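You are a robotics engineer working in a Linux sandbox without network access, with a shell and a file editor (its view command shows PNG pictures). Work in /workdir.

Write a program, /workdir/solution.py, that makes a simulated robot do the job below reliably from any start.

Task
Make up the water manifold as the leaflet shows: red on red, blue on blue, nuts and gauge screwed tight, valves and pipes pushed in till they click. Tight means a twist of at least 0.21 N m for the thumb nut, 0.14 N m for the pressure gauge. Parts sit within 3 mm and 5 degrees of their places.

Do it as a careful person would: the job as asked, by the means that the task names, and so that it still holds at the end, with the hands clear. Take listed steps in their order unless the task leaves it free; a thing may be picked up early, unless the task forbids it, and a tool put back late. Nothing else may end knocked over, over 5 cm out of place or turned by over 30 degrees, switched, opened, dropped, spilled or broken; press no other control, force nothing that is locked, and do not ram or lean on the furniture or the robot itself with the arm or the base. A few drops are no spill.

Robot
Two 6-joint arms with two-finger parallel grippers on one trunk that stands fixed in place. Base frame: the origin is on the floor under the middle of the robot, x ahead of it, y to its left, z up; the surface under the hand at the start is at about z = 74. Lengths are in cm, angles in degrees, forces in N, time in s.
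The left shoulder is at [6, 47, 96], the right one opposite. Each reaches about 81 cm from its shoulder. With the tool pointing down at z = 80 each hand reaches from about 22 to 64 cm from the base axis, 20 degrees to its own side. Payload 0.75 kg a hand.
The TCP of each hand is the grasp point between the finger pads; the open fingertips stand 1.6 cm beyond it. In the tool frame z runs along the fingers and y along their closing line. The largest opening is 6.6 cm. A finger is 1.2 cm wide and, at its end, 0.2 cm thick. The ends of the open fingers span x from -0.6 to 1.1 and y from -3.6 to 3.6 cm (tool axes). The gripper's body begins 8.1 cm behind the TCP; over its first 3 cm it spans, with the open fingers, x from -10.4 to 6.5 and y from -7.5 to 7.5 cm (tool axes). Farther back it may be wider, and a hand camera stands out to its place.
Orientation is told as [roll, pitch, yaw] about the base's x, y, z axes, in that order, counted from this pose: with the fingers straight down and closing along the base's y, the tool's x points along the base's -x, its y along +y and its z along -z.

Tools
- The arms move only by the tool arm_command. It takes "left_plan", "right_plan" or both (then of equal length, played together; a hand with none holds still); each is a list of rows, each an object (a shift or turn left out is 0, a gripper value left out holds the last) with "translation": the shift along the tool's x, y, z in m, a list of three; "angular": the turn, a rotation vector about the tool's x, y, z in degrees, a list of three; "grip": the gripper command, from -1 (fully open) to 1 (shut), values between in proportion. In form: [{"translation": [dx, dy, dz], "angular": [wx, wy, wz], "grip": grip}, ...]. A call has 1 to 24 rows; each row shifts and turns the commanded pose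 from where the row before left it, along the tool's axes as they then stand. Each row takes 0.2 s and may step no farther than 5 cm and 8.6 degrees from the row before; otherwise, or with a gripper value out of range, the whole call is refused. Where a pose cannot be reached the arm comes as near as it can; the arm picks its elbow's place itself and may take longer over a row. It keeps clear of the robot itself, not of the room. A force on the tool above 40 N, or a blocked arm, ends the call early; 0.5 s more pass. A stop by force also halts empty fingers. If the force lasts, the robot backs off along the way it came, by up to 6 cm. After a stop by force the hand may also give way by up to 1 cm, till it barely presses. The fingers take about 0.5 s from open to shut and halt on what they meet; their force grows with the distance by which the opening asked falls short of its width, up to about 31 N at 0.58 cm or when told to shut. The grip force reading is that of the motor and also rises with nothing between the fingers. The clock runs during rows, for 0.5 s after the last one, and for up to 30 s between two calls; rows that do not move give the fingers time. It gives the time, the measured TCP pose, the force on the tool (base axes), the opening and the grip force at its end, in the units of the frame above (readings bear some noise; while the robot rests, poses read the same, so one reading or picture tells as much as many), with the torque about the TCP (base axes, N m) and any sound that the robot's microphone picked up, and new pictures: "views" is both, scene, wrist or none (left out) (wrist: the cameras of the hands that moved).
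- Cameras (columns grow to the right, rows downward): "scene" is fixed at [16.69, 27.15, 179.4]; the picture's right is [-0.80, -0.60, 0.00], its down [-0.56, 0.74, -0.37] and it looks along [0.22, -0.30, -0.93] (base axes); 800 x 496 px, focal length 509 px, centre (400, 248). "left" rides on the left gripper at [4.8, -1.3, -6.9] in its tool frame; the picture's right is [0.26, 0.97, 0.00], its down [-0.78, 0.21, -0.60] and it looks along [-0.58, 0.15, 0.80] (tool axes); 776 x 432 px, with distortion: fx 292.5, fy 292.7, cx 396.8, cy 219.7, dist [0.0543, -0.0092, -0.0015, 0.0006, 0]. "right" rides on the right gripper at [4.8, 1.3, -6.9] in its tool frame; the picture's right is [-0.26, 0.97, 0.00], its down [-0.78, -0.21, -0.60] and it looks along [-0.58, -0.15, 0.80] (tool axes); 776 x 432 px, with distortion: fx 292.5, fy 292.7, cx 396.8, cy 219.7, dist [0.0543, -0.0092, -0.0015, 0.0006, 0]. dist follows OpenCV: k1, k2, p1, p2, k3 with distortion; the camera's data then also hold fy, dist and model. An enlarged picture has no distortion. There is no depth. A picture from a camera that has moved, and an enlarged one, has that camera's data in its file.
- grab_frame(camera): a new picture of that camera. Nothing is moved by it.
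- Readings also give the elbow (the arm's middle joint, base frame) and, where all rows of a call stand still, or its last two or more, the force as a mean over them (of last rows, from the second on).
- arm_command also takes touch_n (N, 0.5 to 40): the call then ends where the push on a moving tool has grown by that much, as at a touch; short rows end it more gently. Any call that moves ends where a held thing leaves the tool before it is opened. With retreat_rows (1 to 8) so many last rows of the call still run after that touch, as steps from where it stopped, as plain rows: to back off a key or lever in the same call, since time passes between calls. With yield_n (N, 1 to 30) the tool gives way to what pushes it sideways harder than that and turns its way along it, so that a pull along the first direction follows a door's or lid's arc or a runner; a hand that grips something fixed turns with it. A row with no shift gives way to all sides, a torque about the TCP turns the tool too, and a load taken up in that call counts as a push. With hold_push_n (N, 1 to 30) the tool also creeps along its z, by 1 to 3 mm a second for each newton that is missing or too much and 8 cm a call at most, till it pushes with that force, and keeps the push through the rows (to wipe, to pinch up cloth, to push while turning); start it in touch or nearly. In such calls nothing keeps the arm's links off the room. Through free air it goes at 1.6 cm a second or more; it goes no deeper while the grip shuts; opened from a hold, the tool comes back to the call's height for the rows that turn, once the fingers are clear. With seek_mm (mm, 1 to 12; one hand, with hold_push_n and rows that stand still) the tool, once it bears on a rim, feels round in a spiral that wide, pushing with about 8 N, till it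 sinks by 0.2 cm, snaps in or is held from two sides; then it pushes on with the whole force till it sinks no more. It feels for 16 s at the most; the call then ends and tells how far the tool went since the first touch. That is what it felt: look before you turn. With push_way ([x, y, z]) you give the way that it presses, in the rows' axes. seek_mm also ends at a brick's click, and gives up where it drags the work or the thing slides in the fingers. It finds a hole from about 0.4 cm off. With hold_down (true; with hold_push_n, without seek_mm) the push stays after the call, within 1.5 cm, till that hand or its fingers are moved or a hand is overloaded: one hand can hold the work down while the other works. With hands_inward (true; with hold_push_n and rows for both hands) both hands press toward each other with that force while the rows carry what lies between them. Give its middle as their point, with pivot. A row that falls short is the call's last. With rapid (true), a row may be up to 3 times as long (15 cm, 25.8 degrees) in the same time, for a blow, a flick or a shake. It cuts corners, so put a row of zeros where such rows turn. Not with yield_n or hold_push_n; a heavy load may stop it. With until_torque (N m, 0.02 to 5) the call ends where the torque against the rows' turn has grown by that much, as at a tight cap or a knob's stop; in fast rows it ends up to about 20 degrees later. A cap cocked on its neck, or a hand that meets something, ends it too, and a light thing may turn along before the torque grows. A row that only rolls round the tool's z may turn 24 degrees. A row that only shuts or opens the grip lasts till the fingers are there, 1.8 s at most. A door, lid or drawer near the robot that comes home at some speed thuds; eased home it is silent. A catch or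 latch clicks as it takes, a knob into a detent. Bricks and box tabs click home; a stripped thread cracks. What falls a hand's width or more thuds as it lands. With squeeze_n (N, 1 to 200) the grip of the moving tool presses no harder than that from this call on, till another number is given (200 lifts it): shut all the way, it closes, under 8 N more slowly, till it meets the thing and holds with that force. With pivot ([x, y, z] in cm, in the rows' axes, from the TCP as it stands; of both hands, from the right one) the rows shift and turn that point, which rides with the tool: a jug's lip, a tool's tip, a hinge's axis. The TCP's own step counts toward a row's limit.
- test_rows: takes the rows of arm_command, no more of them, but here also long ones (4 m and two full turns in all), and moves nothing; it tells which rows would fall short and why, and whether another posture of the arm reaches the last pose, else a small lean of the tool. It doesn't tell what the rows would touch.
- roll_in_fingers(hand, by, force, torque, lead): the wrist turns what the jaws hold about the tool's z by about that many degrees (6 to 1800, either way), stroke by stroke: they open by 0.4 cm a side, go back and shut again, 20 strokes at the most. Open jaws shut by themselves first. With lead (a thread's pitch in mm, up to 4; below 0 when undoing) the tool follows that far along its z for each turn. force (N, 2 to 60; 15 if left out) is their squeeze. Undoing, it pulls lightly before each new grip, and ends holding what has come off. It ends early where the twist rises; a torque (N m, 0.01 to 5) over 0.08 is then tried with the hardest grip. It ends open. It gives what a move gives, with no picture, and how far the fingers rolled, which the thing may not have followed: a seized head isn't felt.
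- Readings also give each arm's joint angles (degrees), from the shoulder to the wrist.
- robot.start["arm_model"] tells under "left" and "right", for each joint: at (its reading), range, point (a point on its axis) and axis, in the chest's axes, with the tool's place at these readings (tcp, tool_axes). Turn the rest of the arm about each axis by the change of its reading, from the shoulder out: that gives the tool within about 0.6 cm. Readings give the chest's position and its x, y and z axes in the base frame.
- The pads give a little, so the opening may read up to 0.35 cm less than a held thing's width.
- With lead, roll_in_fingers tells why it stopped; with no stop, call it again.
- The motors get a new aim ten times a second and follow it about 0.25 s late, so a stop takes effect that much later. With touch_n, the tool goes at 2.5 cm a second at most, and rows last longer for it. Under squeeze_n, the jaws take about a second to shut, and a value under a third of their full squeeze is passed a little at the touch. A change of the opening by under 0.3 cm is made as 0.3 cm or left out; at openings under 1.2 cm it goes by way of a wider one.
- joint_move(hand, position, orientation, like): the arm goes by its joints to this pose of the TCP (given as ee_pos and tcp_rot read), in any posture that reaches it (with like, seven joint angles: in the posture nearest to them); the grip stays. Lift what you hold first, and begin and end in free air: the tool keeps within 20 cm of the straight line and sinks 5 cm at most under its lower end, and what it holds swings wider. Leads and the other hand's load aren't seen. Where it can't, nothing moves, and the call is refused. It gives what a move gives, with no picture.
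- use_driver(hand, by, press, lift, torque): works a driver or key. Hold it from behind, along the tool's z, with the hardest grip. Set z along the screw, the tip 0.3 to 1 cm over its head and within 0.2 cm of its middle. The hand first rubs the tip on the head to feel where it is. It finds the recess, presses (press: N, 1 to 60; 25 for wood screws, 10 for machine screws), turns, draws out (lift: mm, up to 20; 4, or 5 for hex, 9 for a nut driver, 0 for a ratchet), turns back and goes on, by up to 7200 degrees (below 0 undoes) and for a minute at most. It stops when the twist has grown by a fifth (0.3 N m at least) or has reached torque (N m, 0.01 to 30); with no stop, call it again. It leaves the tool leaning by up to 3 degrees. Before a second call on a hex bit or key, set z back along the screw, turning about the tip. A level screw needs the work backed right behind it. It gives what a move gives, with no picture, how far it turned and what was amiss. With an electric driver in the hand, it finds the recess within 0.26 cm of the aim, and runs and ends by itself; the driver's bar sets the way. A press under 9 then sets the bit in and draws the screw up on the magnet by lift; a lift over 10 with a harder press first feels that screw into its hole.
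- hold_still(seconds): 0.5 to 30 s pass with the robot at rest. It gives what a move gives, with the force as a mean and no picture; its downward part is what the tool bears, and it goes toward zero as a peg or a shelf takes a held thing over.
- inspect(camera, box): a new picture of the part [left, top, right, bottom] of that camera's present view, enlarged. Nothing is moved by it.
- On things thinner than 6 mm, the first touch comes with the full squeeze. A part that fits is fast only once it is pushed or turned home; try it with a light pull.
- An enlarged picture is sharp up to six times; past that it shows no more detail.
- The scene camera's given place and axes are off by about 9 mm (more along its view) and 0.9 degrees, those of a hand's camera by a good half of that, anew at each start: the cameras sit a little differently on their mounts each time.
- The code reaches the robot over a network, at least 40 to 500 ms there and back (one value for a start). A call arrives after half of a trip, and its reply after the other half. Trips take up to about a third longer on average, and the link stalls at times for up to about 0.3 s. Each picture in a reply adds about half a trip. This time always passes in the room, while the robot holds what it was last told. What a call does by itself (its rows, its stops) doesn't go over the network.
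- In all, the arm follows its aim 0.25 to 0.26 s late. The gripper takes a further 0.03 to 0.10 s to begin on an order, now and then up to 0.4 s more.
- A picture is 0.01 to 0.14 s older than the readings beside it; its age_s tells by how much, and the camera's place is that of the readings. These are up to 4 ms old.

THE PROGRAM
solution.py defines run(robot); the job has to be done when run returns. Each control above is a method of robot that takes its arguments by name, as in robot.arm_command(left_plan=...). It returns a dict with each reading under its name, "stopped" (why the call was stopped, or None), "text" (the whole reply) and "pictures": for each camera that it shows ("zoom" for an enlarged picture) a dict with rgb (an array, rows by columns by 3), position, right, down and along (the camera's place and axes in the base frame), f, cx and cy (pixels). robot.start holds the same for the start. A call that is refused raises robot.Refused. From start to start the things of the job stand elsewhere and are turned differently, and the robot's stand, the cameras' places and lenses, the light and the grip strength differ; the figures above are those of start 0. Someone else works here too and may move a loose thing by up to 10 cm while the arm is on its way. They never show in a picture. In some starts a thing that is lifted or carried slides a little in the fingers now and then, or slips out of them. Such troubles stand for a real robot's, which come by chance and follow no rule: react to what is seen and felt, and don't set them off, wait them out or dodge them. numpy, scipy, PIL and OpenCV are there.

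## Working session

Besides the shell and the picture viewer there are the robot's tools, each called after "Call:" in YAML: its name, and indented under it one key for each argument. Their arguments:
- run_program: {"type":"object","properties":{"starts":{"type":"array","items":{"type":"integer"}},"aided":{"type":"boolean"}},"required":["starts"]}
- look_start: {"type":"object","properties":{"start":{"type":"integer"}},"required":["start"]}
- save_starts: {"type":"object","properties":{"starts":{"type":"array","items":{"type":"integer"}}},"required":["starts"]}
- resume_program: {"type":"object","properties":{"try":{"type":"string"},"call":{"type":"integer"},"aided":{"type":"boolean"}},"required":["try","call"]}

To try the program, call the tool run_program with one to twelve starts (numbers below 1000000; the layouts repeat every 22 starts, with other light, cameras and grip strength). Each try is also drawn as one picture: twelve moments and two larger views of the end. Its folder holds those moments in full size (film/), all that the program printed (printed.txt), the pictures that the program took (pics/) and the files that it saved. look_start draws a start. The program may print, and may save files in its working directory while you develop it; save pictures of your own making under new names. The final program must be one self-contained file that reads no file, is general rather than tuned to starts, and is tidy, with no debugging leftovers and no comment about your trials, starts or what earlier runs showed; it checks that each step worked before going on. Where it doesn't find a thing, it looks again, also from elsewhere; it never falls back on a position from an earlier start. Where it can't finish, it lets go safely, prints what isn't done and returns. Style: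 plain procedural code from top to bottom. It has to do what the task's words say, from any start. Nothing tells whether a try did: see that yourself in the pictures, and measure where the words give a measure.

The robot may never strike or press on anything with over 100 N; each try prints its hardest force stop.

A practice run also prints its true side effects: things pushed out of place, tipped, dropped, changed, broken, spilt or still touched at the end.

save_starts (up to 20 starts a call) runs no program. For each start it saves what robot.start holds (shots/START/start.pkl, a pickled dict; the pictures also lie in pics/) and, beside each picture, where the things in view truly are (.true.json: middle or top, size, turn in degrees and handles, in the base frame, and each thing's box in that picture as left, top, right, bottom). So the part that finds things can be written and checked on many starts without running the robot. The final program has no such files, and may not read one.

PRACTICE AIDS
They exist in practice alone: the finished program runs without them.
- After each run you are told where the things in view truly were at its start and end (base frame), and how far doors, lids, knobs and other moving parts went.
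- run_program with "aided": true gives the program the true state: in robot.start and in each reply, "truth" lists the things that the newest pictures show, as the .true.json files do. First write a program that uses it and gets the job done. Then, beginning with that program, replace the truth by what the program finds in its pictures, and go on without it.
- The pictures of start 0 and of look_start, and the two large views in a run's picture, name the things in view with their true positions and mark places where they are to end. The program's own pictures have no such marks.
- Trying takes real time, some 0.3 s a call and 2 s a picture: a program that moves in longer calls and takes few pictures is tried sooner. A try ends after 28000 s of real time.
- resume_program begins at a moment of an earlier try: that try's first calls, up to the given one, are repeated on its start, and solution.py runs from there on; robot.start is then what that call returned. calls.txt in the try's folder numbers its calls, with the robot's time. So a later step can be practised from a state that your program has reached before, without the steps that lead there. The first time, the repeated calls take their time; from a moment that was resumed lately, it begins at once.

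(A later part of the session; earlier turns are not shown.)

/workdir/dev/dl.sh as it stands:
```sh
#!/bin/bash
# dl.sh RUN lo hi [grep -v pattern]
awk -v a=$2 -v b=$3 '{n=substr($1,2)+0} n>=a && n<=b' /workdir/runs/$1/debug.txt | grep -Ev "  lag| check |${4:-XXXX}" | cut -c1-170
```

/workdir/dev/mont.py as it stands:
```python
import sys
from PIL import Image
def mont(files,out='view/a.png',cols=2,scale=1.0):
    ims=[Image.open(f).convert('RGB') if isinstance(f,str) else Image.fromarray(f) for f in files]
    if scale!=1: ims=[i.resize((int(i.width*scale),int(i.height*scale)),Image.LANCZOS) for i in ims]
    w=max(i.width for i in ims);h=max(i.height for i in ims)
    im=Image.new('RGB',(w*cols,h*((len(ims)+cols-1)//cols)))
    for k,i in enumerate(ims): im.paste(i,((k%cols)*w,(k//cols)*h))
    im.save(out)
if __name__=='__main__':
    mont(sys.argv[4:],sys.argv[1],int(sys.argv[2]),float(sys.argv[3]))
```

Call:
run_program:
  starts: [309,310,314,315,319,321,323,327,308,313,316,320]

```text
start 309: the program ran to its end; ended at 220 s after 92 calls; force stops 0; side effects: none; picture: runs/034_start309/film.png
truly, at the start (base frame, cm): manifold backboard middle [43.9, 8.6, 78.3], turned 0.0 degrees; hot header middle [47.8, 46.5, 79.4], turned -1.0 degrees; clamp bar middle [54.7, 34.9, 77.0], turned -1.0 degrees; cold header middle [47.2, -34.0, 79.4], turned 0.0 degrees; clamp bar middle [54.2, -22.5, 77.0], turned 0.0 degrees; shutoff valve middle [34.3, 29.6, 78.2], turned -91.0 degrees; branch pipe middle [35.0, 36.6, 79.3], turned -91.0 degrees; shutoff valve middle [50.2, 24.2, 75.2], turned 75.0 degrees; branch pipe middle [41.5, 36.5, 79.3], turned -91.0 degrees; shutoff valve middle [34.9, 24.2, 75.1], turned 95.0 degrees; branch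 pipe middle [48.0, 36.5, 79.3], turned -91.0 degrees; thumb nut middle [61.0, 37.3, 77.2], turned -91.0 degrees; shutoff valve middle [41.3, -10.1, 75.1], turned 73.0 degrees; branch pipe middle [34.5, -24.0, 79.3], turned -90.0 degrees; shutoff valve middle [30.7, -11.8, 75.2], turned -100.0 degrees; branch pipe middle [41.0, -24.0, 79.3], turned -90.0 degrees
truly, at the end (base frame, cm): manifold backboard middle [43.9, 8.6, 78.3], turned 0.0 degrees; hot header middle [47.8, 46.5, 79.4], turned -1.0 degrees; clamp bar middle [54.7, 34.9, 77.0], turned -1.0 degrees; cold header middle [47.2, -34.0, 79.4], turned 0.0 degrees; clamp bar middle [54.2, -22.5, 77.0], turned 0.0 degrees; shutoff valve middle [34.3, 29.6, 78.2], turned -91.0 degrees; branch pipe middle [35.0, 36.6, 79.3], turned -91.0 degrees; shutoff valve middle [50.2, 24.2, 75.2], turned 75.0 degrees; branch pipe middle [41.5, 36.5, 79.3], turned -91.0 degrees; shutoff valve middle [34.9, 24.2, 75.1], turned 95.0 degrees; branch pipe middle [48.0, 36.5, 79.3], turned -91.0 degrees; thumb nut middle [61.0, 37.3, 77.2], turned -91.0 degrees; shutoff valve middle [41.3, -10.1, 75.1], turned 73.0 degrees; branch pipe middle [34.5, -24.0, 79.3], turned -90.0 degrees; shutoff valve middle [30.7, -11.8, 75.2], turned -100.0 degrees; branch pipe middle [41.0, -24.0, 79.3], turned -90.0 degrees
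Not done: red header, blue header, bar, bar, nut, nut, gauge, red valve, red valve, red valve, blue valve, blue valve, blue valve, red pipe, red pipe,
cpu 291 9 setbacks: #12 the board is not seen; #22 the board is not seen; #32 the board is not seen; #42 the board is not seen; #52 the board is not seen

start 310: the program ran to its end; ended at 2292 s after 999 calls; force stops 0; side effects: none; picture: runs/034_start310/film.png
truly, at the start (base frame, cm): manifold backboard middle [51.4, 1.3, 78.3], turned -95.0 degrees; hot header middle [46.0, 42.8, 79.4], turned -1.0 degrees; clamp bar middle [52.8, 31.2, 77.0], turned -1.0 degrees; cold header middle [46.8, -39.4, 79.4], turned -2.0 degrees; clamp bar middle [54.1, -28.2, 77.0], turned -2.0 degrees; shutoff valve middle [32.5, 26.0, 78.2], turned -91.0 degrees; branch pipe middle [33.1, 33.0, 79.3], turned -91.0 degrees; shutoff valve middle [32.9, 19.5, 75.1], turned 71.0 degrees; branch pipe middle [39.6, 32.9, 79.3], turned -91.0 degrees; shutoff valve middle [45.5, 25.8, 78.2], turned -91.0 degrees; branch pipe middle [46.1, 32.8, 79.3], turned -91.0 degrees; thumb nut middle [59.2, 33.7, 77.2], turned -91.0 degrees; shutoff valve middle [34.0, -22.0, 78.2], turned -92.0 degrees; branch pipe middle [34.4, -29.0, 79.3], turned -92.0 degrees; shutoff valve middle [40.5, -22.2, 78.2], turned -92.0 degrees; branch pipe middle [40.9, -29.2, 79.3], turned -92.0 degrees
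truly, at the end (base frame, cm): manifold backboard middle [36.5, 1.8, 78.3], turned -107.0 degrees; hot header middle [31.1, 2.7, 79.0], turned -107.0 degrees; clamp bar middle [40.2, 14.1, 80.8], turned 73.0 degrees; cold header middle [41.6, -0.4, 79.0], turned -106.0 degrees; clamp bar middle [32.9, -10.4, 80.8], turned 74.0 degrees; shutoff valve middle [29.9, 0.8, 83.8], turned -106.0 degrees; branch pipe middle [28.8, -5.0, 90.5], turned 62.0 degrees; shutoff valve middle [28.2, -4.8, 83.8], turned -106.0 degrees; branch pipe middle [30.4, 0.7, 90.5], turned -18.0 degrees; shutoff valve middle [31.6, 6.3, 83.8], turned -105.0 degrees; branch pipe middle [32.1, 6.1, 90.5], turned 167.0 degrees; thumb nut middle [40.2, 14.1, 82.2], turned -40.0 degrees; shutoff valve middle [42.1, 3.2, 83.8], turned -104.0 degrees; branch pipe middle [39.4, -8.0, 90.5], turned 57.0 degrees; shutoff valve middle [38.8, -7.9, 83.8], turned -106.0 degrees; branch pipe middle [41.0, -2.5, 90.5], turned -109.0 degrees
The manifold is made up.
cpu 237 0 setbacks:

start 314: the program ran to its end; ended at 2645 s after 1196 calls; force stops 1, the hardest at 40 N; side effects: none; picture: runs/034_start314/film.png
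truly, at the start (base frame, cm): manifold backboard middle [50.0, 8.2, 78.3], turned -163.0 degrees; hot header middle [52.3, 52.9, 79.4], turned 0.0 degrees; clamp bar middle [59.4, 41.4, 77.0], turned 0.0 degrees; cold header middle [50.8, -30.9, 79.4], turned -1.0 degrees; clamp bar middle [58.0, -19.6, 77.0], turned -1.0 degrees; shutoff valve middle [56.7, 28.0, 75.1], turned -91.0 degrees; branch pipe middle [39.7, 42.8, 79.3], turned -90.0 degrees; shutoff valve middle [40.7, 28.6, 75.1], turned 122.0 degrees; branch pipe middle [46.2, 42.9, 79.3], turned -90.0 degrees; shutoff valve middle [52.1, 35.9, 78.2], turned -90.0 degrees; branch pipe middle [52.7, 42.9, 79.3], turned -90.0 degrees; thumb nut middle [65.7, 44.0, 77.2], turned -90.0 degrees; shutoff valve middle [37.9, -13.6, 78.2], turned -91.0 degrees; branch pipe middle [38.3, -20.6, 79.3], turned -91.0 degrees; shutoff valve middle [44.4, -13.8, 78.2], turned -91.0 degrees; branch pipe middle [44.8, -20.8, 79.3], turned -91.0 degrees
truly, at the end (base frame, cm): manifold backboard middle [39.7, 8.7, 78.3], turned -109.0 degrees; hot header middle [34.3, 9.8, 79.0], turned -109.0 degrees; clamp bar middle [44.0, 20.8, 80.8], turned 71.0 degrees; cold header middle [44.7, 6.3, 79.0], turned -109.0 degrees; clamp bar middle [35.6, -3.4, 80.8], turned -109.0 degrees; shutoff valve middle [31.2, 2.5, 83.8], turned -107.0 degrees; branch pipe middle [31.7, 2.3, 90.5], turned -18.0 degrees; shutoff valve middle [33.1, 7.9, 83.8], turned -108.0 degrees; branch pipe middle [33.6, 7.7, 90.5], turned 163.0 degrees; shutoff valve middle [35.0, 13.4, 83.8], turned -107.0 degrees; branch pipe middle [35.7, 13.2, 90.5], turned 163.0 degrees; thumb nut middle [43.9, 20.8, 82.2], turned 4.0 degrees; shutoff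 valve middle [45.4, 9.9, 83.8], turned -110.0 degrees; branch pipe middle [44.1, 4.3, 90.5], turned -18.0 degrees; shutoff valve middle [41.6, -1.1, 83.8], turned -110.0 degrees; branch pipe middle [42.2, -1.2, 90.5], turned -33.0 degrees
The manifold is made up.
cpu 332 2 setbacks: #165 the board is not where it was; #236 the blue header slipped out of the fingers

start 315: the program ran to its end; ended at 1974 s after 1021 calls; force stops 0; side effects: none; picture: runs/034_start315/film.png
truly, at the start (base frame, cm): manifold backboard middle [47.7, -1.4, 78.3], turned -91.0 degrees; hot header middle [47.7, 43.8, 79.4], turned 5.0 degrees; clamp bar middle [55.6, 33.0, 77.0], turned 5.0 degrees; cold header middle [45.1, -40.6, 79.4], turned 0.0 degrees; clamp bar middle [52.0, -29.0, 77.0], turned 0.0 degrees; shutoff valve middle [35.9, 25.8, 78.2], turned -85.0 degrees; branch pipe middle [35.9, 32.8, 79.3], turned -85.0 degrees; shutoff valve middle [42.3, 26.3, 78.2], turned -85.0 degrees; branch pipe middle [42.4, 33.4, 79.3], turned -85.0 degrees; shutoff valve middle [48.8, 26.9, 78.2], turned -85.0 degrees; branch pipe middle [48.8, 33.9, 79.3], turned -85.0 degrees; thumb nut middle [61.7, 36.0, 77.2], turned -85.0 degrees; shutoff valve middle [31.7, -23.7, 78.2], turned -90.0 degrees; branch pipe middle [32.3, -30.7, 79.3], turned -90.0 degrees; shutoff valve middle [38.2, -23.6, 78.2], turned -90.0 degrees; branch pipe middle [38.8, -30.6, 79.3], turned -90.0 degrees
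truly, at the end (base frame, cm): manifold backboard middle [34.9, 0.9, 78.3], turned -105.0 degrees; hot header middle [29.5, 1.7, 79.0], turned -105.0 degrees; clamp bar middle [38.3, 13.3, 80.8], turned -105.0 degrees; cold header middle [40.1, -1.2, 79.0], turned -105.0 degrees; clamp bar middle [31.7, -11.4, 80.8], turned -105.0 degrees; shutoff valve middle [28.3, -0.3, 83.8], turned -104.0 degrees; branch pipe middle [27.6, -6.2, 90.5], turned 76.0 degrees; shutoff valve middle [29.8, 5.3, 83.8], turned -104.0 degrees; branch pipe middle [28.9, -0.5, 90.5], turned -15.0 degrees; shutoff valve middle [26.9, -6.0, 83.8], turned -104.0 degrees; branch pipe middle [30.4, 5.2, 90.5], turned 167.0 degrees; thumb nut middle [38.2, 13.3, 82.2], turned 140.0 degrees; shutoff valve middle [37.5, -8.7, 83.8], turned -103.0 degrees; branch pipe middle [39.6, -3.3, 90.5], turned 167.0 degrees; shutoff valve middle [39.0, -3.1, 83.8], turned -104.0 degrees; branch pipe middle [38.1, -8.8, 90.5], turned -178.0 degrees
The manifold is made up.
cpu 256 1 setbacks: #671 the blue valve slipped out of the fingers

start 319: the program ran to its end; ended at 2161 s after 986 calls; force stops 0; side effects: none; picture: runs/034_start319/film.png
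truly, at the start (base frame, cm): manifold backboard middle [49.6, -4.4, 78.3], turned -93.0 degrees; hot header middle [47.7, 37.1, 79.4], turned -4.0 degrees; clamp bar middle [53.9, 25.1, 77.0], turned -4.0 degrees; cold header middle [47.2, -44.0, 79.4], turned 0.0 degrees; clamp bar middle [54.2, -32.5, 77.0], turned 0.0 degrees; shutoff valve middle [32.5, 14.5, 75.1], turned 98.0 degrees; branch pipe middle [34.3, 28.0, 79.3], turned -94.0 degrees; shutoff valve middle [39.8, 20.6, 78.2], turned -94.0 degrees; branch pipe middle [40.8, 27.5, 79.3], turned -94.0 degrees; shutoff valve middle [46.2, 20.1, 78.2], turned -94.0 degrees; branch pipe middle [47.3, 27.1, 79.3], turned -94.0 degrees; thumb nut middle [60.4, 27.2, 77.2], turned -94.0 degrees; shutoff valve middle [33.9, -27.0, 78.2], turned -90.0 degrees; branch pipe middle [34.5, -34.0, 79.3], turned -90.0 degrees; shutoff valve middle [40.4, -27.0, 78.2], turned -90.0 degrees; branch pipe middle [41.0, -34.0, 79.3], turned -90.0 degrees
truly, at the end (base frame, cm): manifold backboard middle [38.3, -0.8, 78.3], turned -95.0 degrees; hot header middle [32.8, -1.0, 79.0], turned -95.0 degrees; clamp bar middle [39.3, 11.9, 80.8], turned 85.0 degrees; cold header middle [43.7, -1.9, 79.0], turned -95.0 degrees; clamp bar middle [37.1, -13.5, 80.8], turned 85.0 degrees; shutoff valve middle [31.5, -9.0, 83.8], turned -97.0 degrees; branch pipe middle [32.6, -3.2, 90.5], turned 101.0 degrees; shutoff valve middle [32.0, -3.2, 83.8], turned -93.0 degrees; branch pipe middle [33.1, 2.6, 90.5], turned -3.0 degrees; shutoff valve middle [32.5, 2.6, 83.8], turned -94.0 degrees; branch pipe middle [32.2, -9.1, 90.5], turned 177.0 degrees; thumb nut middle [39.4, 12.0, 82.2], turned -4.0 degrees; shutoff valve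 middle [42.4, -9.8, 83.8], turned -96.0 degrees; branch pipe middle [43.0, -9.9, 90.5], turned 175.0 degrees; shutoff valve middle [42.9, -4.0, 83.8], turned -96.0 degrees; branch pipe middle [43.5, -4.1, 90.5], turned -127.0 degrees
The manifold is made up.
cpu 252 1 setbacks: #213 the bar is not where it was

start 321: the program ran to its end; ended at 2122 s after 1199 calls; force stops 1, the hardest at 40 N; side effects: none; picture: runs/034_start321/film.png
truly, at the start (base frame, cm): manifold backboard middle [51.5, -5.2, 78.3], turned 8.0 degrees; hot header middle [50.4, 43.2, 79.4], turned -1.0 degrees; clamp bar middle [57.2, 31.6, 77.0], turned -1.0 degrees; cold header middle [52.7, -40.7, 79.4], turned 1.0 degrees; clamp bar middle [59.4, -29.0, 77.0], turned 1.0 degrees; shutoff valve middle [39.2, 19.5, 75.1], turned 68.0 degrees; branch pipe middle [37.5, 33.5, 79.3], turned -91.0 degrees; shutoff valve middle [49.7, 18.9, 77.8], turned 130.0 degrees; branch pipe middle [44.0, 33.3, 79.3], turned -91.0 degrees; shutoff valve middle [49.8, 26.2, 78.2], turned -91.0 degrees; branch pipe middle [50.5, 33.2, 79.3], turned -91.0 degrees; thumb nut middle [63.5, 34.0, 77.2], turned -91.0 degrees; shutoff valve middle [39.0, -24.0, 78.2], turned -89.0 degrees; branch pipe middle [39.8, -31.0, 79.3], turned -89.0 degrees; shutoff valve middle [45.5, -23.8, 78.2], turned -89.0 degrees; branch pipe middle [46.3, -30.8, 79.3], turned -89.0 degrees
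truly, at the end (base frame, cm): manifold backboard middle [39.0, 1.0, 78.3], turned -100.0 degrees; hot header middle [33.5, 1.3, 79.0], turned -100.0 degrees; clamp bar middle [41.3, 13.7, 80.8], turned 79.0 degrees; cold header middle [44.3, -0.6, 79.0], turned -100.0 degrees; clamp bar middle [36.8, -11.5, 80.8], turned 80.0 degrees; shutoff valve middle [32.5, -0.7, 83.8], turned -99.0 degrees; branch pipe middle [32.1, -6.4, 90.5], turned 126.0 degrees; shutoff valve middle [31.5, -6.4, 83.8], turned -102.0 degrees; branch pipe middle [33.1, -0.8, 90.5], turned 14.0 degrees; shutoff valve middle [33.5, 5.0, 83.8], turned -99.0 degrees; branch pipe middle [34.1, 4.9, 90.5], turned -25.0 degrees; thumb nut middle [41.2, 13.6, 82.2], turned -166.0 degrees; shutoff valve middle [45.0, 3.6, 83.8], turned 169.0 degrees; branch pipe middle [43.0, -8.5, 90.5], turned 169.0 degrees; shutoff valve middle [42.3, -8.3, 83.8], turned -101.0 degrees; branch pipe middle [44.0, -2.7, 90.5], turned 152.0 degrees
The manifold is made up.
cpu 283 2 setbacks: #202 the blue header is not where it was; #679 the blue valve is not where it was

start 323: the program ran to its end; ended at 2369 s after 1104 calls; force stops 0; side effects: none; picture: runs/034_start323/film.png
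truly, at the start (base frame, cm): manifold backboard middle [51.3, 9.8, 78.3], turned 85.0 degrees; hot header middle [51.3, 50.4, 79.4], turned -3.0 degrees; clamp bar middle [57.8, 38.6, 77.0], turned -3.0 degrees; cold header middle [52.2, -29.0, 79.4], turned 0.0 degrees; clamp bar middle [59.2, -17.5, 77.0], turned 0.0 degrees; shutoff valve middle [37.2, 34.0, 78.2], turned -93.0 degrees; branch pipe middle [38.2, 41.0, 79.3], turned -93.0 degrees; shutoff valve middle [43.7, 33.7, 78.2], turned -93.0 degrees; branch pipe middle [44.7, 40.7, 79.3], turned -93.0 degrees; shutoff valve middle [50.2, 33.4, 78.2], turned -93.0 degrees; branch pipe middle [51.1, 40.4, 79.3], turned -93.0 degrees; thumb nut middle [64.2, 40.8, 77.2], turned -93.0 degrees; shutoff valve middle [36.0, -7.6, 77.8], turned -64.0 degrees; branch pipe middle [39.5, -19.0, 79.3], turned -90.0 degrees; shutoff valve middle [45.4, -12.0, 78.2], turned -90.0 degrees; branch pipe middle [46.0, -19.0, 79.3], turned -90.0 degrees
truly, at the end (base frame, cm): manifold backboard middle [39.8, 9.7, 78.3], turned 86.0 degrees; hot header middle [45.4, 10.0, 79.0], turned 86.0 degrees; clamp bar middle [40.7, 22.4, 80.8], turned -94.0 degrees; cold header middle [34.4, 10.8, 79.0], turned 86.0 degrees; clamp bar middle [39.0, -3.0, 80.8], turned -94.0 degrees; shutoff valve middle [45.8, 6.4, 83.8], turned 86.0 degrees; branch pipe middle [45.5, 12.2, 90.5], turned -3.0 degrees; shutoff valve middle [46.1, 12.2, 83.8], turned 87.0 degrees; branch pipe middle [45.8, 18.1, 90.5], turned -3.0 degrees; shutoff valve middle [46.5, 18.0, 83.8], turned 87.0 degrees; branch pipe middle [45.2, 6.5, 90.5], turned 163.0 degrees; thumb nut middle [40.6, 22.5, 82.2], turned -29.0 degrees; shutoff valve middle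 [35.1, 13.0, 83.8], turned 84.0 degrees; branch pipe middle [34.2, 7.2, 90.5], turned 59.0 degrees; shutoff valve middle [34.8, 7.2, 83.8], turned 86.0 degrees; branch pipe middle [34.9, 18.6, 90.5], turned -167.0 degrees
The manifold is made up.
cpu 273 0 setbacks:

start 327: the program ran to its end; ended at 2200 s after 1152 calls; force stops 0; side effects: none; picture: runs/034_start327/film.png
truly, at the start (base frame, cm): manifold backboard middle [55.4, -0.4, 78.3], turned -175.0 degrees; hot header middle [55.8, 48.4, 79.4], turned 7.0 degrees; clamp bar middle [64.2, 37.8, 77.0], turned 7.0 degrees; cold header middle [54.8, -33.6, 79.4], turned -1.0 degrees; clamp bar middle [62.0, -22.2, 77.0], turned -1.0 degrees; shutoff valve middle [45.3, 24.4, 77.8], turned -53.0 degrees; branch pipe middle [44.4, 36.9, 79.3], turned -83.0 degrees; shutoff valve middle [51.2, 30.7, 78.2], turned -83.0 degrees; branch pipe middle [50.9, 37.7, 79.3], turned -83.0 degrees; shutoff valve middle [66.3, 24.1, 75.1], turned 91.0 degrees; branch pipe middle [57.3, 38.5, 79.3], turned -83.0 degrees; thumb nut middle [70.1, 41.1, 77.2], turned -83.0 degrees; shutoff valve middle [41.7, -16.5, 78.2], turned -91.0 degrees; branch pipe middle [42.2, -23.5, 79.3], turned -91.0 degrees; shutoff valve middle [48.2, -16.5, 78.2], turned -91.0 degrees; branch pipe middle [48.7, -23.5, 79.3], turned -91.0 degrees
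truly, at the end (base frame, cm): manifold backboard middle [43.7, 4.4, 78.3], turned 85.0 degrees; hot header middle [49.3, 4.7, 79.0], turned 85.0 degrees; clamp bar middle [44.8, 17.2, 80.8], turned -94.0 degrees; cold header middle [38.3, 5.5, 79.0], turned 85.0 degrees; clamp bar middle [42.7, -8.3, 80.8], turned -94.0 degrees; shutoff valve middle [50.1, 6.9, 83.8], turned 86.0 degrees; branch pipe middle [49.0, 1.2, 90.5], turned -52.0 degrees; shutoff valve middle [49.6, 1.1, 83.8], turned 85.0 degrees; branch pipe middle [49.5, 6.9, 90.5], turned -154.0 degrees; shutoff valve middle [50.5, 12.7, 83.8], turned 85.0 degrees; branch pipe middle [49.9, 12.7, 90.5], turned -128.0 degrees; thumb nut middle [44.7, 17.2, 82.2], turned 178.0 degrees; shutoff valve middle [39.1, 7.7, 83.8], turned 85.0 degrees; branch pipe middle [39.0, 13.5, 90.5], turned -21.0 degrees; shutoff valve middle [38.6, 1.9, 83.8], turned 86.0 degrees; branch pipe middle [37.9, 1.9, 90.5], turned -30.0 degrees
The manifold is made up.
cpu 319 1 setbacks: #211 the board gets no nearer to its place

start 308: the program ran to its end; ended at 1901 s after 1038 calls; force stops 1, the hardest at 40 N; side effects: none; picture: runs/034_start308/film.png
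truly, at the start (base frame, cm): manifold backboard middle [40.3, -0.4, 78.3], turned -89.0 degrees; hot header middle [46.8, 38.2, 79.4], turned 1.0 degrees; clamp bar middle [54.1, 26.9, 77.0], turned 1.0 degrees; cold header middle [45.3, -44.5, 79.4], turned -3.0 degrees; clamp bar middle [52.8, -33.3, 77.0], turned -3.0 degrees; shutoff valve middle [34.0, 20.9, 78.2], turned -89.0 degrees; branch pipe middle [34.4, 27.9, 79.3], turned -89.0 degrees; shutoff valve middle [40.5, 21.1, 78.2], turned -89.0 degrees; branch pipe middle [40.9, 28.1, 79.3], turned -89.0 degrees; shutoff valve middle [47.0, 21.2, 78.2], turned -89.0 degrees; branch pipe middle [47.4, 28.2, 79.3], turned -89.0 degrees; thumb nut middle [60.4, 29.6, 77.2], turned -89.0 degrees; shutoff valve middle [32.8, -26.9, 78.2], turned -93.0 degrees; branch pipe middle [33.1, -33.9, 79.3], turned -93.0 degrees; shutoff valve middle [39.3, -27.2, 78.2], turned -93.0 degrees; branch pipe middle [39.6, -34.2, 79.3], turned -93.0 degrees
truly, at the end (base frame, cm): manifold backboard middle [38.1, -1.1, 78.3], turned -88.0 degrees; hot header middle [32.7, -2.0, 79.0], turned -88.0 degrees; clamp bar middle [37.7, 11.7, 80.8], turned 91.0 degrees; cold header middle [43.7, -1.6, 79.0], turned -88.0 degrees; clamp bar middle [38.6, -13.8, 80.8], turned -88.0 degrees; shutoff valve middle [32.4, -10.0, 83.8], turned -87.0 degrees; branch pipe middle [32.8, -4.2, 90.5], turned 108.0 degrees; shutoff valve middle [32.0, 1.6, 83.8], turned -88.0 degrees; branch pipe middle [32.6, 1.6, 90.5], turned 172.0 degrees; shutoff valve middle [32.2, -4.2, 83.8], turned -88.0 degrees; branch pipe middle [33.0, -10.0, 90.5], turned -171.0 degrees; thumb nut middle [37.7, 11.7, 82.2], turned -28.0 degrees; shutoff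 valve middle [43.3, -9.7, 83.8], turned -88.0 degrees; branch pipe middle [43.6, 1.9, 90.5], turned 48.0 degrees; shutoff valve middle [43.2, -3.8, 83.8], turned -89.0 degrees; branch pipe middle [43.9, -9.7, 90.5], turned 167.0 degrees
The manifold is made up.
cpu 247 2 setbacks: #410 the gauge slipped out of the fingers; #728 the red valve slipped out of the fingers

start 313: the program ran to its end; ended at 2016 s after 1093 calls; force stops 0; side effects: none; picture: runs/034_start313/film.png
truly, at the start (base frame, cm): manifold backboard middle [49.7, -2.4, 78.3], turned -84.0 degrees; hot header middle [46.8, 38.0, 79.4], turned -1.0 degrees; clamp bar middle [53.7, 26.4, 77.0], turned -1.0 degrees; cold header middle [46.2, -45.1, 79.4], turned -2.0 degrees; clamp bar middle [53.5, -33.9, 77.0], turned -2.0 degrees; shutoff valve middle [33.3, 21.1, 78.2], turned -91.0 degrees; branch pipe middle [34.0, 28.1, 79.3], turned -91.0 degrees; shutoff valve middle [39.8, 21.1, 78.2], turned -91.0 degrees; branch pipe middle [40.5, 28.1, 79.3], turned -91.0 degrees; shutoff valve middle [31.0, 12.7, 75.1], turned -111.0 degrees; branch pipe middle [47.0, 28.0, 79.3], turned -91.0 degrees; thumb nut middle [60.0, 28.9, 77.2], turned -91.0 degrees; shutoff valve middle [33.4, -27.7, 78.2], turned -92.0 degrees; branch pipe middle [33.8, -34.8, 79.3], turned -92.0 degrees; shutoff valve middle [39.9, -27.9, 78.2], turned -92.0 degrees; branch pipe middle [40.3, -35.0, 79.3], turned -92.0 degrees
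truly, at the end (base frame, cm): manifold backboard middle [34.1, -2.2, 78.3], turned -93.0 degrees; hot header middle [28.6, -2.6, 79.0], turned -93.0 degrees; clamp bar middle [34.8, 10.5, 80.8], turned 87.0 degrees; cold header middle [39.6, -3.1, 79.0], turned -93.0 degrees; clamp bar middle [33.4, -14.9, 80.8], turned -93.0 degrees; shutoff valve middle [28.2, 1.0, 83.8], turned -92.0 degrees; branch pipe middle [28.3, -10.7, 90.5], turned 118.0 degrees; shutoff valve middle [27.9, -4.8, 83.8], turned -94.0 degrees; branch pipe middle [28.8, 0.9, 90.5], turned -1.0 degrees; shutoff valve middle [27.6, -10.6, 83.8], turned -94.0 degrees; branch pipe middle [28.5, -4.9, 90.5], turned 176.0 degrees; thumb nut middle [34.8, 10.6, 82.2], turned 13.0 degrees; shutoff valve middle [38.6, -11.1, 83.8], turned -93.0 degrees; branch pipe middle [39.5, -5.3, 90.5], turned 176.0 degrees; shutoff valve middle [38.9, -5.3, 83.8], turned -94.0 degrees; branch pipe middle [39.2, -11.1, 90.5], turned 178.0 degrees
The manifold is made up.
cpu 309 1 setbacks: #83 the red valve slipped out of the fingers

start 316: the program ran to its end; ended at 1744 s after 963 calls; force stops 0; side effects: none; picture: runs/034_start316/film.png
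truly, at the start (base frame, cm): manifold backboard middle [43.2, 6.5, 78.3], turned 90.0 degrees; hot header middle [47.1, 47.5, 79.4], turned 4.0 degrees; clamp bar middle [54.9, 36.6, 77.0], turned 4.0 degrees; cold header middle [47.5, -35.0, 79.4], turned 6.0 degrees; clamp bar middle [53.1, -22.8, 77.0], turned 6.0 degrees; shutoff valve middle [35.0, 29.7, 78.2], turned -86.0 degrees; branch pipe middle [35.1, 36.7, 79.3], turned -86.0 degrees; shutoff valve middle [41.5, 30.1, 78.2], turned -86.0 degrees; branch pipe middle [41.6, 37.1, 79.3], turned -86.0 degrees; shutoff valve middle [48.0, 30.6, 78.2], turned -86.0 degrees; branch pipe middle [48.1, 37.6, 79.3], turned -86.0 degrees; thumb nut middle [61.0, 39.5, 77.2], turned -86.0 degrees; shutoff valve middle [32.4, -19.6, 78.2], turned -84.0 degrees; branch pipe middle [33.7, -26.5, 79.3], turned -84.0 degrees; shutoff valve middle [38.8, -18.9, 78.2], turned -84.0 degrees; branch pipe middle [40.2, -25.8, 79.3], turned -84.0 degrees
truly, at the end (base frame, cm): manifold backboard middle [39.8, 4.0, 78.3], turned 103.0 degrees; hot header middle [45.1, 5.9, 79.0], turned 103.0 degrees; clamp bar middle [37.0, 16.4, 80.8], turned -77.0 degrees; cold header middle [34.3, 3.5, 79.0], turned 103.0 degrees; clamp bar middle [42.7, -8.4, 80.8], turned 103.0 degrees; shutoff valve middle [46.5, 2.5, 83.8], turned 105.0 degrees; branch pipe middle [43.3, 13.7, 90.5], turned 19.0 degrees; shutoff valve middle [43.9, 13.8, 83.8], turned 104.0 degrees; branch pipe middle [45.9, 2.3, 90.5], turned 133.0 degrees; shutoff valve middle [45.2, 8.1, 83.8], turned 103.0 degrees; branch pipe middle [44.6, 8.0, 90.5], turned -124.0 degrees; thumb nut middle [37.0, 16.4, 82.2], turned -141.0 degrees; shutoff valve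 middle [34.5, 5.8, 83.8], turned 102.0 degrees; branch pipe middle [32.7, 11.4, 90.5], turned 178.0 degrees; shutoff valve middle [33.2, 11.4, 83.8], turned 103.0 degrees; branch pipe middle [35.1, 0.0, 90.5], turned 120.0 degrees
The manifold is made up.
cpu 222 0 setbacks:

start 320: the program ran to its end; ended at 2277 s after 1187 calls; force stops 1, the hardest at 40 N; side effects: none; picture: runs/034_start320/film.png
truly, at the start (base frame, cm): manifold backboard middle [50.8, -0.6, 78.3], turned -5.0 degrees; hot header middle [51.6, 49.0, 79.4], turned 7.0 degrees; clamp bar middle [59.9, 38.4, 77.0], turned 7.0 degrees; cold header middle [49.9, -35.4, 79.4], turned -5.0 degrees; clamp bar middle [57.9, -24.5, 77.0], turned -5.0 degrees; shutoff valve middle [40.4, 30.5, 78.2], turned -83.0 degrees; branch pipe middle [40.2, 37.5, 79.3], turned -83.0 degrees; shutoff valve middle [46.9, 31.3, 78.2], turned -83.0 degrees; branch pipe middle [46.6, 38.3, 79.3], turned -83.0 degrees; shutoff valve middle [59.5, 22.4, 75.1], turned -90.0 degrees; branch pipe middle [53.1, 39.1, 79.3], turned -83.0 degrees; thumb nut middle [65.9, 41.6, 77.2], turned -83.0 degrees; shutoff valve middle [38.2, -17.2, 78.2], turned -95.0 degrees; branch pipe middle [38.2, -24.3, 79.3], turned -95.0 degrees; shutoff valve middle [44.7, -17.8, 78.2], turned -95.0 degrees; branch pipe middle [44.7, -24.8, 79.3], turned -95.0 degrees
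truly, at the end (base frame, cm): manifold backboard middle [39.4, 5.9, 78.3], turned -95.0 degrees; hot header middle [33.8, 5.7, 79.0], turned -96.0 degrees; clamp bar middle [40.7, 18.7, 80.8], turned 85.0 degrees; cold header middle [44.8, 4.7, 79.0], turned -95.0 degrees; clamp bar middle [38.2, -6.7, 80.8], turned -95.0 degrees; shutoff valve middle [33.0, 3.6, 83.8], turned -95.0 degrees; branch pipe middle [33.6, 3.6, 90.5], turned -4.0 degrees; shutoff valve middle [33.5, 9.4, 83.8], turned -95.0 degrees; branch pipe middle [33.0, -2.2, 90.5], turned 105.0 degrees; shutoff valve middle [32.5, -2.2, 83.8], turned -94.0 degrees; branch pipe middle [34.1, 9.4, 90.5], turned 176.0 degrees; thumb nut middle [40.6, 18.7, 82.2], turned 16.0 degrees; shutoff valve middle [44.5, 8.4, 83.8], turned -94.0 degrees; branch pipe middle [44.0, -3.2, 90.5], turned -37.0 degrees; shutoff valve middle [44.0, 2.6, 83.8], turned -95.0 degrees; branch pipe middle [45.1, 8.3, 90.5], turned -170.0 degrees
The manifold is made up.
cpu 269 1 setbacks: #767 the blue valve is not home
```

```bash
cd /workdir; head -30 runs/034_start309/debug.txt | grep -v check | cut -c1-150; grep "==" runs/034_start321/debug.txt | grep -E "valve|SETBACK|survey" | cut -c1-150; cp runs/034_start309/pics/000_scene.png view/a.png
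```

```text
#12 6s trial red tray True None 46.78 290.22 0.24 [48.09 45.58 74.  ] [0. 0. 1.]
#12 6s trial blue tray True None -82.48 61.92 0.34 [47.88 45.57 74.  ] [0. 0. 1.]
#12 6s trial bar False None 43.35 52.92 0.40 [41.48 11.31 74.01] [0. 0. 1.]
#12 6s trial bar False None 43.35 52.92 0.40 [41.48 11.31 74.01] [0. 0. 1.]
#12 6s trial bar False None 41.83 53.34 0.40 [48.13 11.3  74.01] [0. 0. 1.]
#12 6s trial bar False None 42.69 52.87 0.35 [44.26 11.3  74.01] [0. 0. 1.]
#12 6s trial bar False None 42.52 52.99 0.35 [45.14 11.3  74.01] [0. 0. 1.]
#12 6s trial bar False None 42.52 52.99 0.35 [45.14 11.3  74.01] [0. 0. 1.]
#12 6s trial blue pipe True None 15.10 19.59 0.67 [ 35.36 -29.9   75.24] [ 0.01  1.   -0.02]
#12 6s trial blue pipe True None 6.98 21.95 0.83 [ 48.81 -28.69  74.81] [0.01 1.   0.07]
#12 6s trial red valve True None 6.22 23.62 0.64 [47.22 23.33 75.4 ] [-0.96  0.26 -0.04]
#12 6s == survey; lost ['leaflet']
#32 81s == route red valve left 0.67 [48.79 18.38 73.6 ] lean 0.00
#61 158s == rested red valve [ 0.06  0.01  0.07 -0.41 -0.58 -0.52]
#61 158s == route red valve left 17.82 [35.05 20.56 75.37] lean 31.80
#87 203s == rested red valve [ 0.05  0.11  0.04  0.11  0.28 -1.66]
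#197 374s == survey; lost ['leaflet']
#202 387s == SETBACK the blue header is not where it was
#216 397s == survey; lost ['leaflet']
#672 1294s == route blue valve right 8.93 [ 39.06 -23.76  74.4 ] lean 50.10
#679 1318s == SETBACK the blue valve is not where it was
#694 1332s == survey; lost ['leaflet']
#694 1332s == route blue valve right 13.56 [ 38.82 -23.79  74.4 ] lean 30.00
#740 1412s == put blue valve True [-0.08  0.04  0.05 -0.21 -0.19  1.2 ]
#740 1412s == route blue valve right 1.83 [ 51.76 -23.51  74.4 ] lean 20.26
#777 1465s == put blue valve True [ 0.09 -0.17  0.08 -0.79 -0.3  -1.16]
#777 1465s == route red valve left 0.83 [43.38 26.51 74.44] lean 9.86
#822 1541s == put red valve True [-0.04 -0.2   0.09 -0.18  0.1   3.25]
#822 1541s == route blue valve right 0.84 [ 45.4  -23.56  74.4 ] lean 10.05
#867 1610s == put blue valve True [-0.04 -0.16  0.06 -0.5   0.05  0.56]
#867 1610s == route red valve left 0.68 [49.72 26.4  74.4 ] lean 0.76
#908 1674s == put red valve True [ 0.06 -0.01  0.11 -1.11 -0.51 -1.1 ]
#908 1674s == route red valve left 2.48 [36.91 26.83 74.48] lean 20.48
#943 1726s == put red valve True [-0.13 -0.12  0.03 -0.22 -0.27 -0.87]
#1199 2121s == survey; lost ['leaflet']
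```

View /workdir/view/a.png

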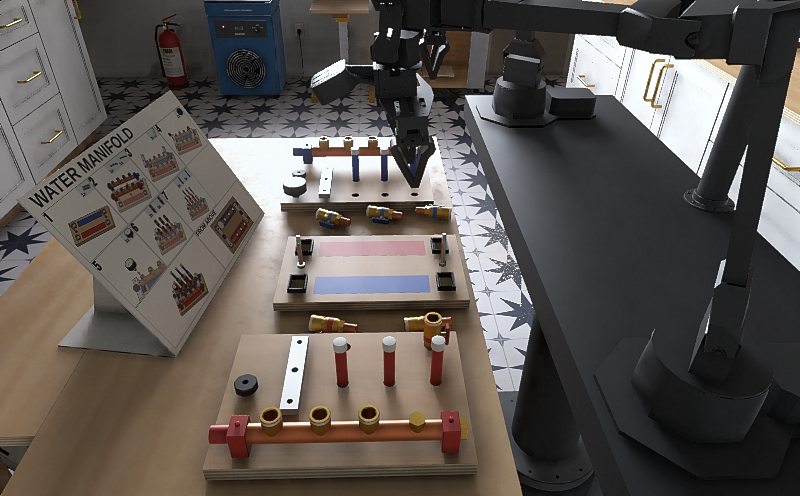

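```bash
cd /workdir && bash dev/dl.sh 034_start321 673 740 'lag|check|settle|look|tray|board|header|aim' | cut -c1-140; grep "trial leaflet" runs/034_start321/debug.txt | head -3 | cut -c1-140; ls runs/034_start321/v0[67]*.jpg | tr '\n' ' ' | sed 's#runs/034_start321/##g'
```

```text
#678 1316s   focus valve 12 0.00 [ 0.07 -0.04  0.   -0.15 -0.1   0.86]
#679 1318s   focus valve 17 0.29 [-0.49 -0.46 -0.   -0.46 -0.15  4.77]
#679 1318s == SETBACK the blue valve is not where it was
#694 1332s == survey; lost ['leaflet']
#694 1332s == route blue valve right 13.56 [ 38.82 -23.79  74.4 ] lean 30.00
#698 1352s   focus valve 88 0.77 [-0.01  0.01  0.02 -0.26  0.11 -0.02]
#703 1358s   focus valve 128 0.60 [-0.02  0.02  0.03 -0.06  0.04  0.03]
#704 1359s   focus valve 128 0.57 [-0.    0.14  0.07  1.04 -0.04 -1.36]
#708 1364s   focus valve 164 0.58 [-0.    0.01  0.02  0.05  0.19 -0.53]
#709 1366s   focus valve 159 0.58 [ 0.04 -0.08  0.04 -0.64 -0.2  -0.05]
#714 1371s gripped 2.30 [-0.1   0.17  0.02  0.11 -0.11  0.25]
#716 1374s   wide 0 157 0.54 154 0.56
#716 1374s held 157 0.54 [ 0.04  0.05  0.07  0.74 -0.29 -0.93]
#719 1385s   wide 0 156 0.53 161 0.47
#719 1385s held 156 0.53 [ 0.   -0.   -0.    0.03  1.28 -0.11]
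#722 1389s   wide 0 151 0.58 147 0.60
#722 1389s held 151 0.58 [ 0.01  0.01  0.01  0.05  0.69 -0.05]
#723 1390s   wide 0 144 0.62 164 0.50
#723 1390s held 144 0.62 [-0.02 -0.    0.01  0.02 -1.23  0.03]
#728 1396s   wide 0 144 0.62 160 0.49
#728 1396s held 144 0.62 [-0.01 -0.01 -0.   -0.05 -1.05  0.09]
#733 1402s lower to 1.20 at 1.50 [ 0.15 -0.04  0.3   0.45 -0.35 -0.4 ] [-0.03  1.57  0.31  0.11 -0.06 -0.3 ]
#734 1404s press 3 [ 0.15  0.01  0.55  0.33 -0.65 -0.07] [ 0.11  2.55  0.64  0.64  0.08 -0.04] [5.9, 11.5, 15.8] 2.30
#735 1405s == arm_command stopped: None heard: snap
#735 1405s press 9 [ 0.06 -0.01  0.06 -0.03 -0.59 -0.07] [-0.11  3.84  0.92  1.37  1.31 -0.77] [1.2, 3.2, 16.3] 2.30
#737 1407s   wide 0 159 0.55 168 0.49
#737 1407s held 159 0.55 [ 0.14 -0.    0.03 -0.07 -0.36  0.08]
#737 1407s swivel -0.52 0.12 0
#740 1412s   focus valve 55 0.64 [ 0.05  0.07  0.05 -0.15  0.23  1.2 ]
#740 1412s == put blue valve True [-0.08  0.04  0.05 -0.21 -0.19  1.2 ]
#740 1412s == route blue valve right 1.83 [ 51.76 -23.51  74.4 ] lean 20.26
v0602.jpg v0604.jpg v0608.jpg v0614.jpg v0619.jpg v0623.jpg v0631.jpg v0638.jpg v0646.jpg v0653.jpg v0661.jpg v0672.jpg v0678.jpg v0679.jpg v0698.jpg v0703.jpg v0704.jpg v0708.jpg v0709.jpg v0716.jpg v0719.jpg v0722.jpg v0723.jpg v0728.jpg v0737.jpg v0740.jpg v0744.jpg v0748.jpg v0753.jpg v0755.jpg v0757.jpg v0759.jpg v0764.jpg v0774.jpg v0777.jpg v0783.jpg v0788.jpg v0792.jpg 
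```

Call:
save_starts:
  starts: [440,441,442,443,444,445,446,447,448,449,450,451,452,453,454,455,456,457,458,459]

```text
shots/440: start.pkl, pics/000_scene.true.json, pics/000_right.true.json, pics/000_left.true.json
shots/441: start.pkl, pics/000_scene.true.json, pics/000_right.true.json, pics/000_left.true.json
shots/442: start.pkl, pics/000_scene.true.json, pics/000_right.true.json, pics/000_left.true.json
shots/443: start.pkl, pics/000_scene.true.json, pics/000_right.true.json, pics/000_left.true.json
shots/444: start.pkl, pics/000_scene.true.json, pics/000_right.true.json, pics/000_left.true.json
shots/445: start.pkl, pics/000_scene.true.json, pics/000_right.true.json, pics/000_left.true.json
shots/446: start.pkl, pics/000_scene.true.json, pics/000_right.true.json, pics/000_left.true.json
shots/447: start.pkl, pics/000_scene.true.json, pics/000_right.true.json, pics/000_left.true.json
shots/448: start.pkl, pics/000_scene.true.json, pics/000_right.true.json, pics/000_left.true.json
shots/449: start.pkl, pics/000_scene.true.json, pics/000_right.true.json, pics/000_left.true.json
shots/450: start.pkl, pics/000_scene.true.json, pics/000_right.true.json, pics/000_left.true.json
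shots/451: start.pkl, pics/000_scene.true.json, pics/000_right.true.json, pics/000_left.true.json
shots/452: start.pkl, pics/000_scene.true.json, pics/000_right.true.json, pics/000_left.true.json
shots/453: start.pkl, pics/000_scene.true.json, pics/000_right.true.json, pics/000_left.true.json
shots/454: start.pkl, pics/000_scene.true.json, pics/000_right.true.json, pics/000_left.true.json
shots/455: start.pkl, pics/000_scene.true.json, pics/000_right.true.json, pics/000_left.true.json
shots/456: start.pkl, pics/000_scene.true.json, pics/000_right.true.json, pics/000_left.true.json
shots/457: start.pkl, pics/000_scene.true.json, pics/000_right.true.json, pics/000_left.true.json
shots/458: start.pkl, pics/000_scene.true.json, pics/000_right.true.json, pics/000_left.true.json
shots/459: start.pkl, pics/000_scene.true.json, pics/000_right.true.json, pics/000_left.true.json
```

```bash
cd /workdir && python3 dev/mont.py view/a.png 2 1 runs/034_start321/v0{679,698,709,716,737,740}.jpg; grep -E "route blue valve|rested blue|trial blue valve|check blue valve" runs/034_start321/debug.txt | cut -c1-130| head -20
```

```text
#12 6s check blue valve 8.98 25.59 0.84
#12 6s check blue valve 9.04 26.08 0.89
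#12 6s check blue valve 9.67 27.03 0.90
#197 374s check blue valve 8.50 25.62 0.86
#197 374s check blue valve 8.24 26.27 0.90
#197 374s check blue valve 8.21 27.14 0.89
#216 397s check blue valve 8.30 25.70 0.89
#216 397s check blue valve 8.34 26.25 0.90
#216 397s check blue valve 8.41 27.06 0.88
#672 1294s == route blue valve right 8.93 [ 39.06 -23.76  74.4 ] lean 50.10
#694 1332s check blue valve 5.06 26.00 0.89
#694 1332s check blue valve 5.25 26.87 0.87
#694 1332s trial blue valve True tray 7.71 21.90 0.91 [ 38.82 -23.79  74.4 ] [0. 0. 1.]
#694 1332s == route blue valve right 13.56 [ 38.82 -23.79  74.4 ] lean 30.00
#740 1412s == route blue valve right 1.83 [ 51.76 -23.51  74.4 ] lean 20.26
#822 1541s == route blue valve right 0.84 [ 45.4  -23.56  74.4 ] lean 10.05
```

View /workdir/view/a.png

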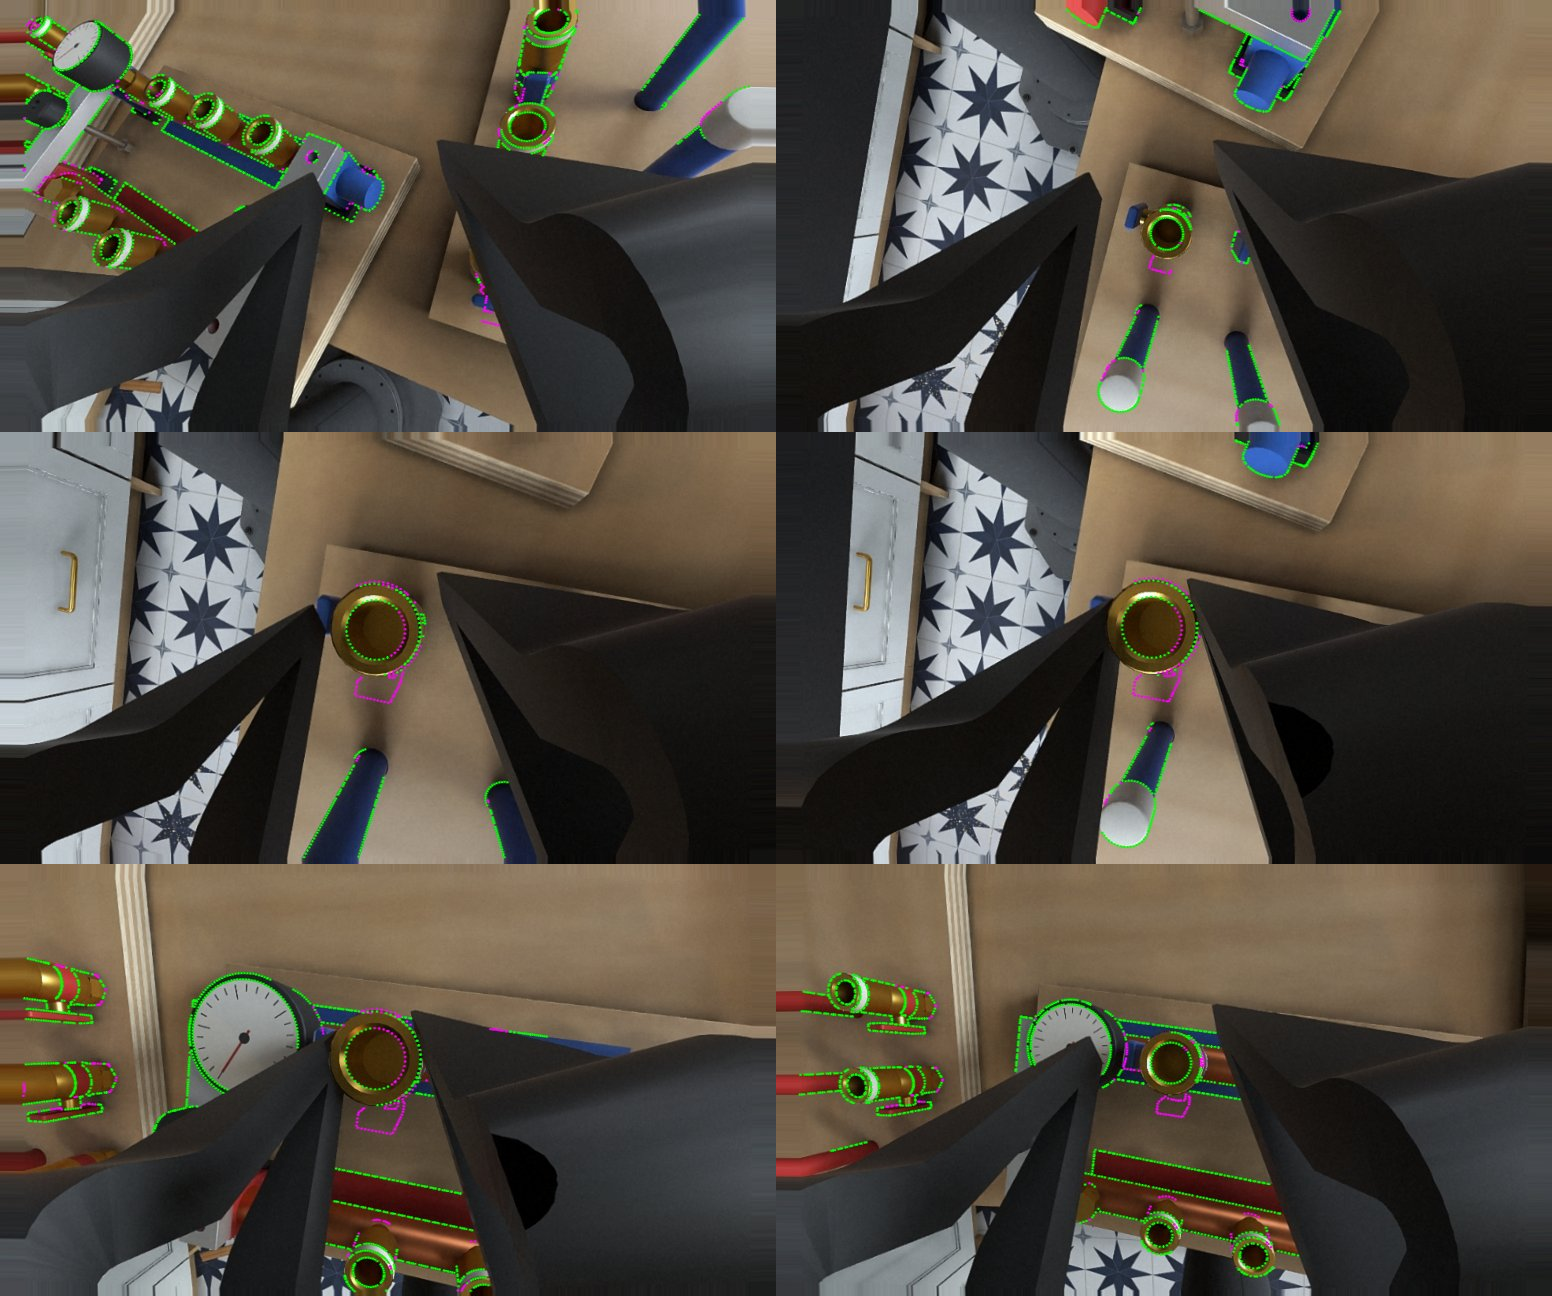

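Call:
save_starts:
  starts: [462,463,464,465,466,467,468,469,470,471,472,473,474,475,476,477,478,479,480,481]

```text
shots/462: start.pkl, pics/000_scene.true.json, pics/000_right.true.json, pics/000_left.true.json
shots/463: start.pkl, pics/000_scene.true.json, pics/000_right.true.json, pics/000_left.true.json
shots/464: start.pkl, pics/000_scene.true.json, pics/000_right.true.json, pics/000_left.true.json
shots/465: start.pkl, pics/000_scene.true.json, pics/000_right.true.json, pics/000_left.true.json
shots/466: start.pkl, pics/000_scene.true.json, pics/000_right.true.json, pics/000_left.true.json
shots/467: start.pkl, pics/000_scene.true.json, pics/000_right.true.json, pics/000_left.true.json
shots/468: start.pkl, pics/000_scene.true.json, pics/000_right.true.json, pics/000_left.true.json
shots/469: start.pkl, pics/000_scene.true.json, pics/000_right.true.json, pics/000_left.true.json
shots/470: start.pkl, pics/000_scene.true.json, pics/000_right.true.json, pics/000_left.true.json
shots/471: start.pkl, pics/000_scene.true.json, pics/000_right.true.json, pics/000_left.true.json
shots/472: start.pkl, pics/000_scene.true.json, pics/000_right.true.json, pics/000_left.true.json
shots/473: start.pkl, pics/000_scene.true.json, pics/000_right.true.json, pics/000_left.true.json
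shots/474: start.pkl, pics/000_scene.true.json, pics/000_right.true.json, pics/000_left.true.json
shots/475: start.pkl, pics/000_scene.true.json, pics/000_right.true.json, pics/000_left.true.json
shots/476: start.pkl, pics/000_scene.true.json, pics/000_right.true.json, pics/000_left.true.json
shots/477: start.pkl, pics/000_scene.true.json, pics/000_right.true.json, pics/000_left.true.json
shots/478: start.pkl, pics/000_scene.true.json, pics/000_right.true.json, pics/000_left.true.json
shots/479: start.pkl, pics/000_scene.true.json, pics/000_right.true.json, pics/000_left.true.json
shots/480: start.pkl, pics/000_scene.true.json, pics/000_right.true.json, pics/000_left.true.json
shots/481: start.pkl, pics/000_scene.true.json, pics/000_right.true.json, pics/000_left.true.json
```

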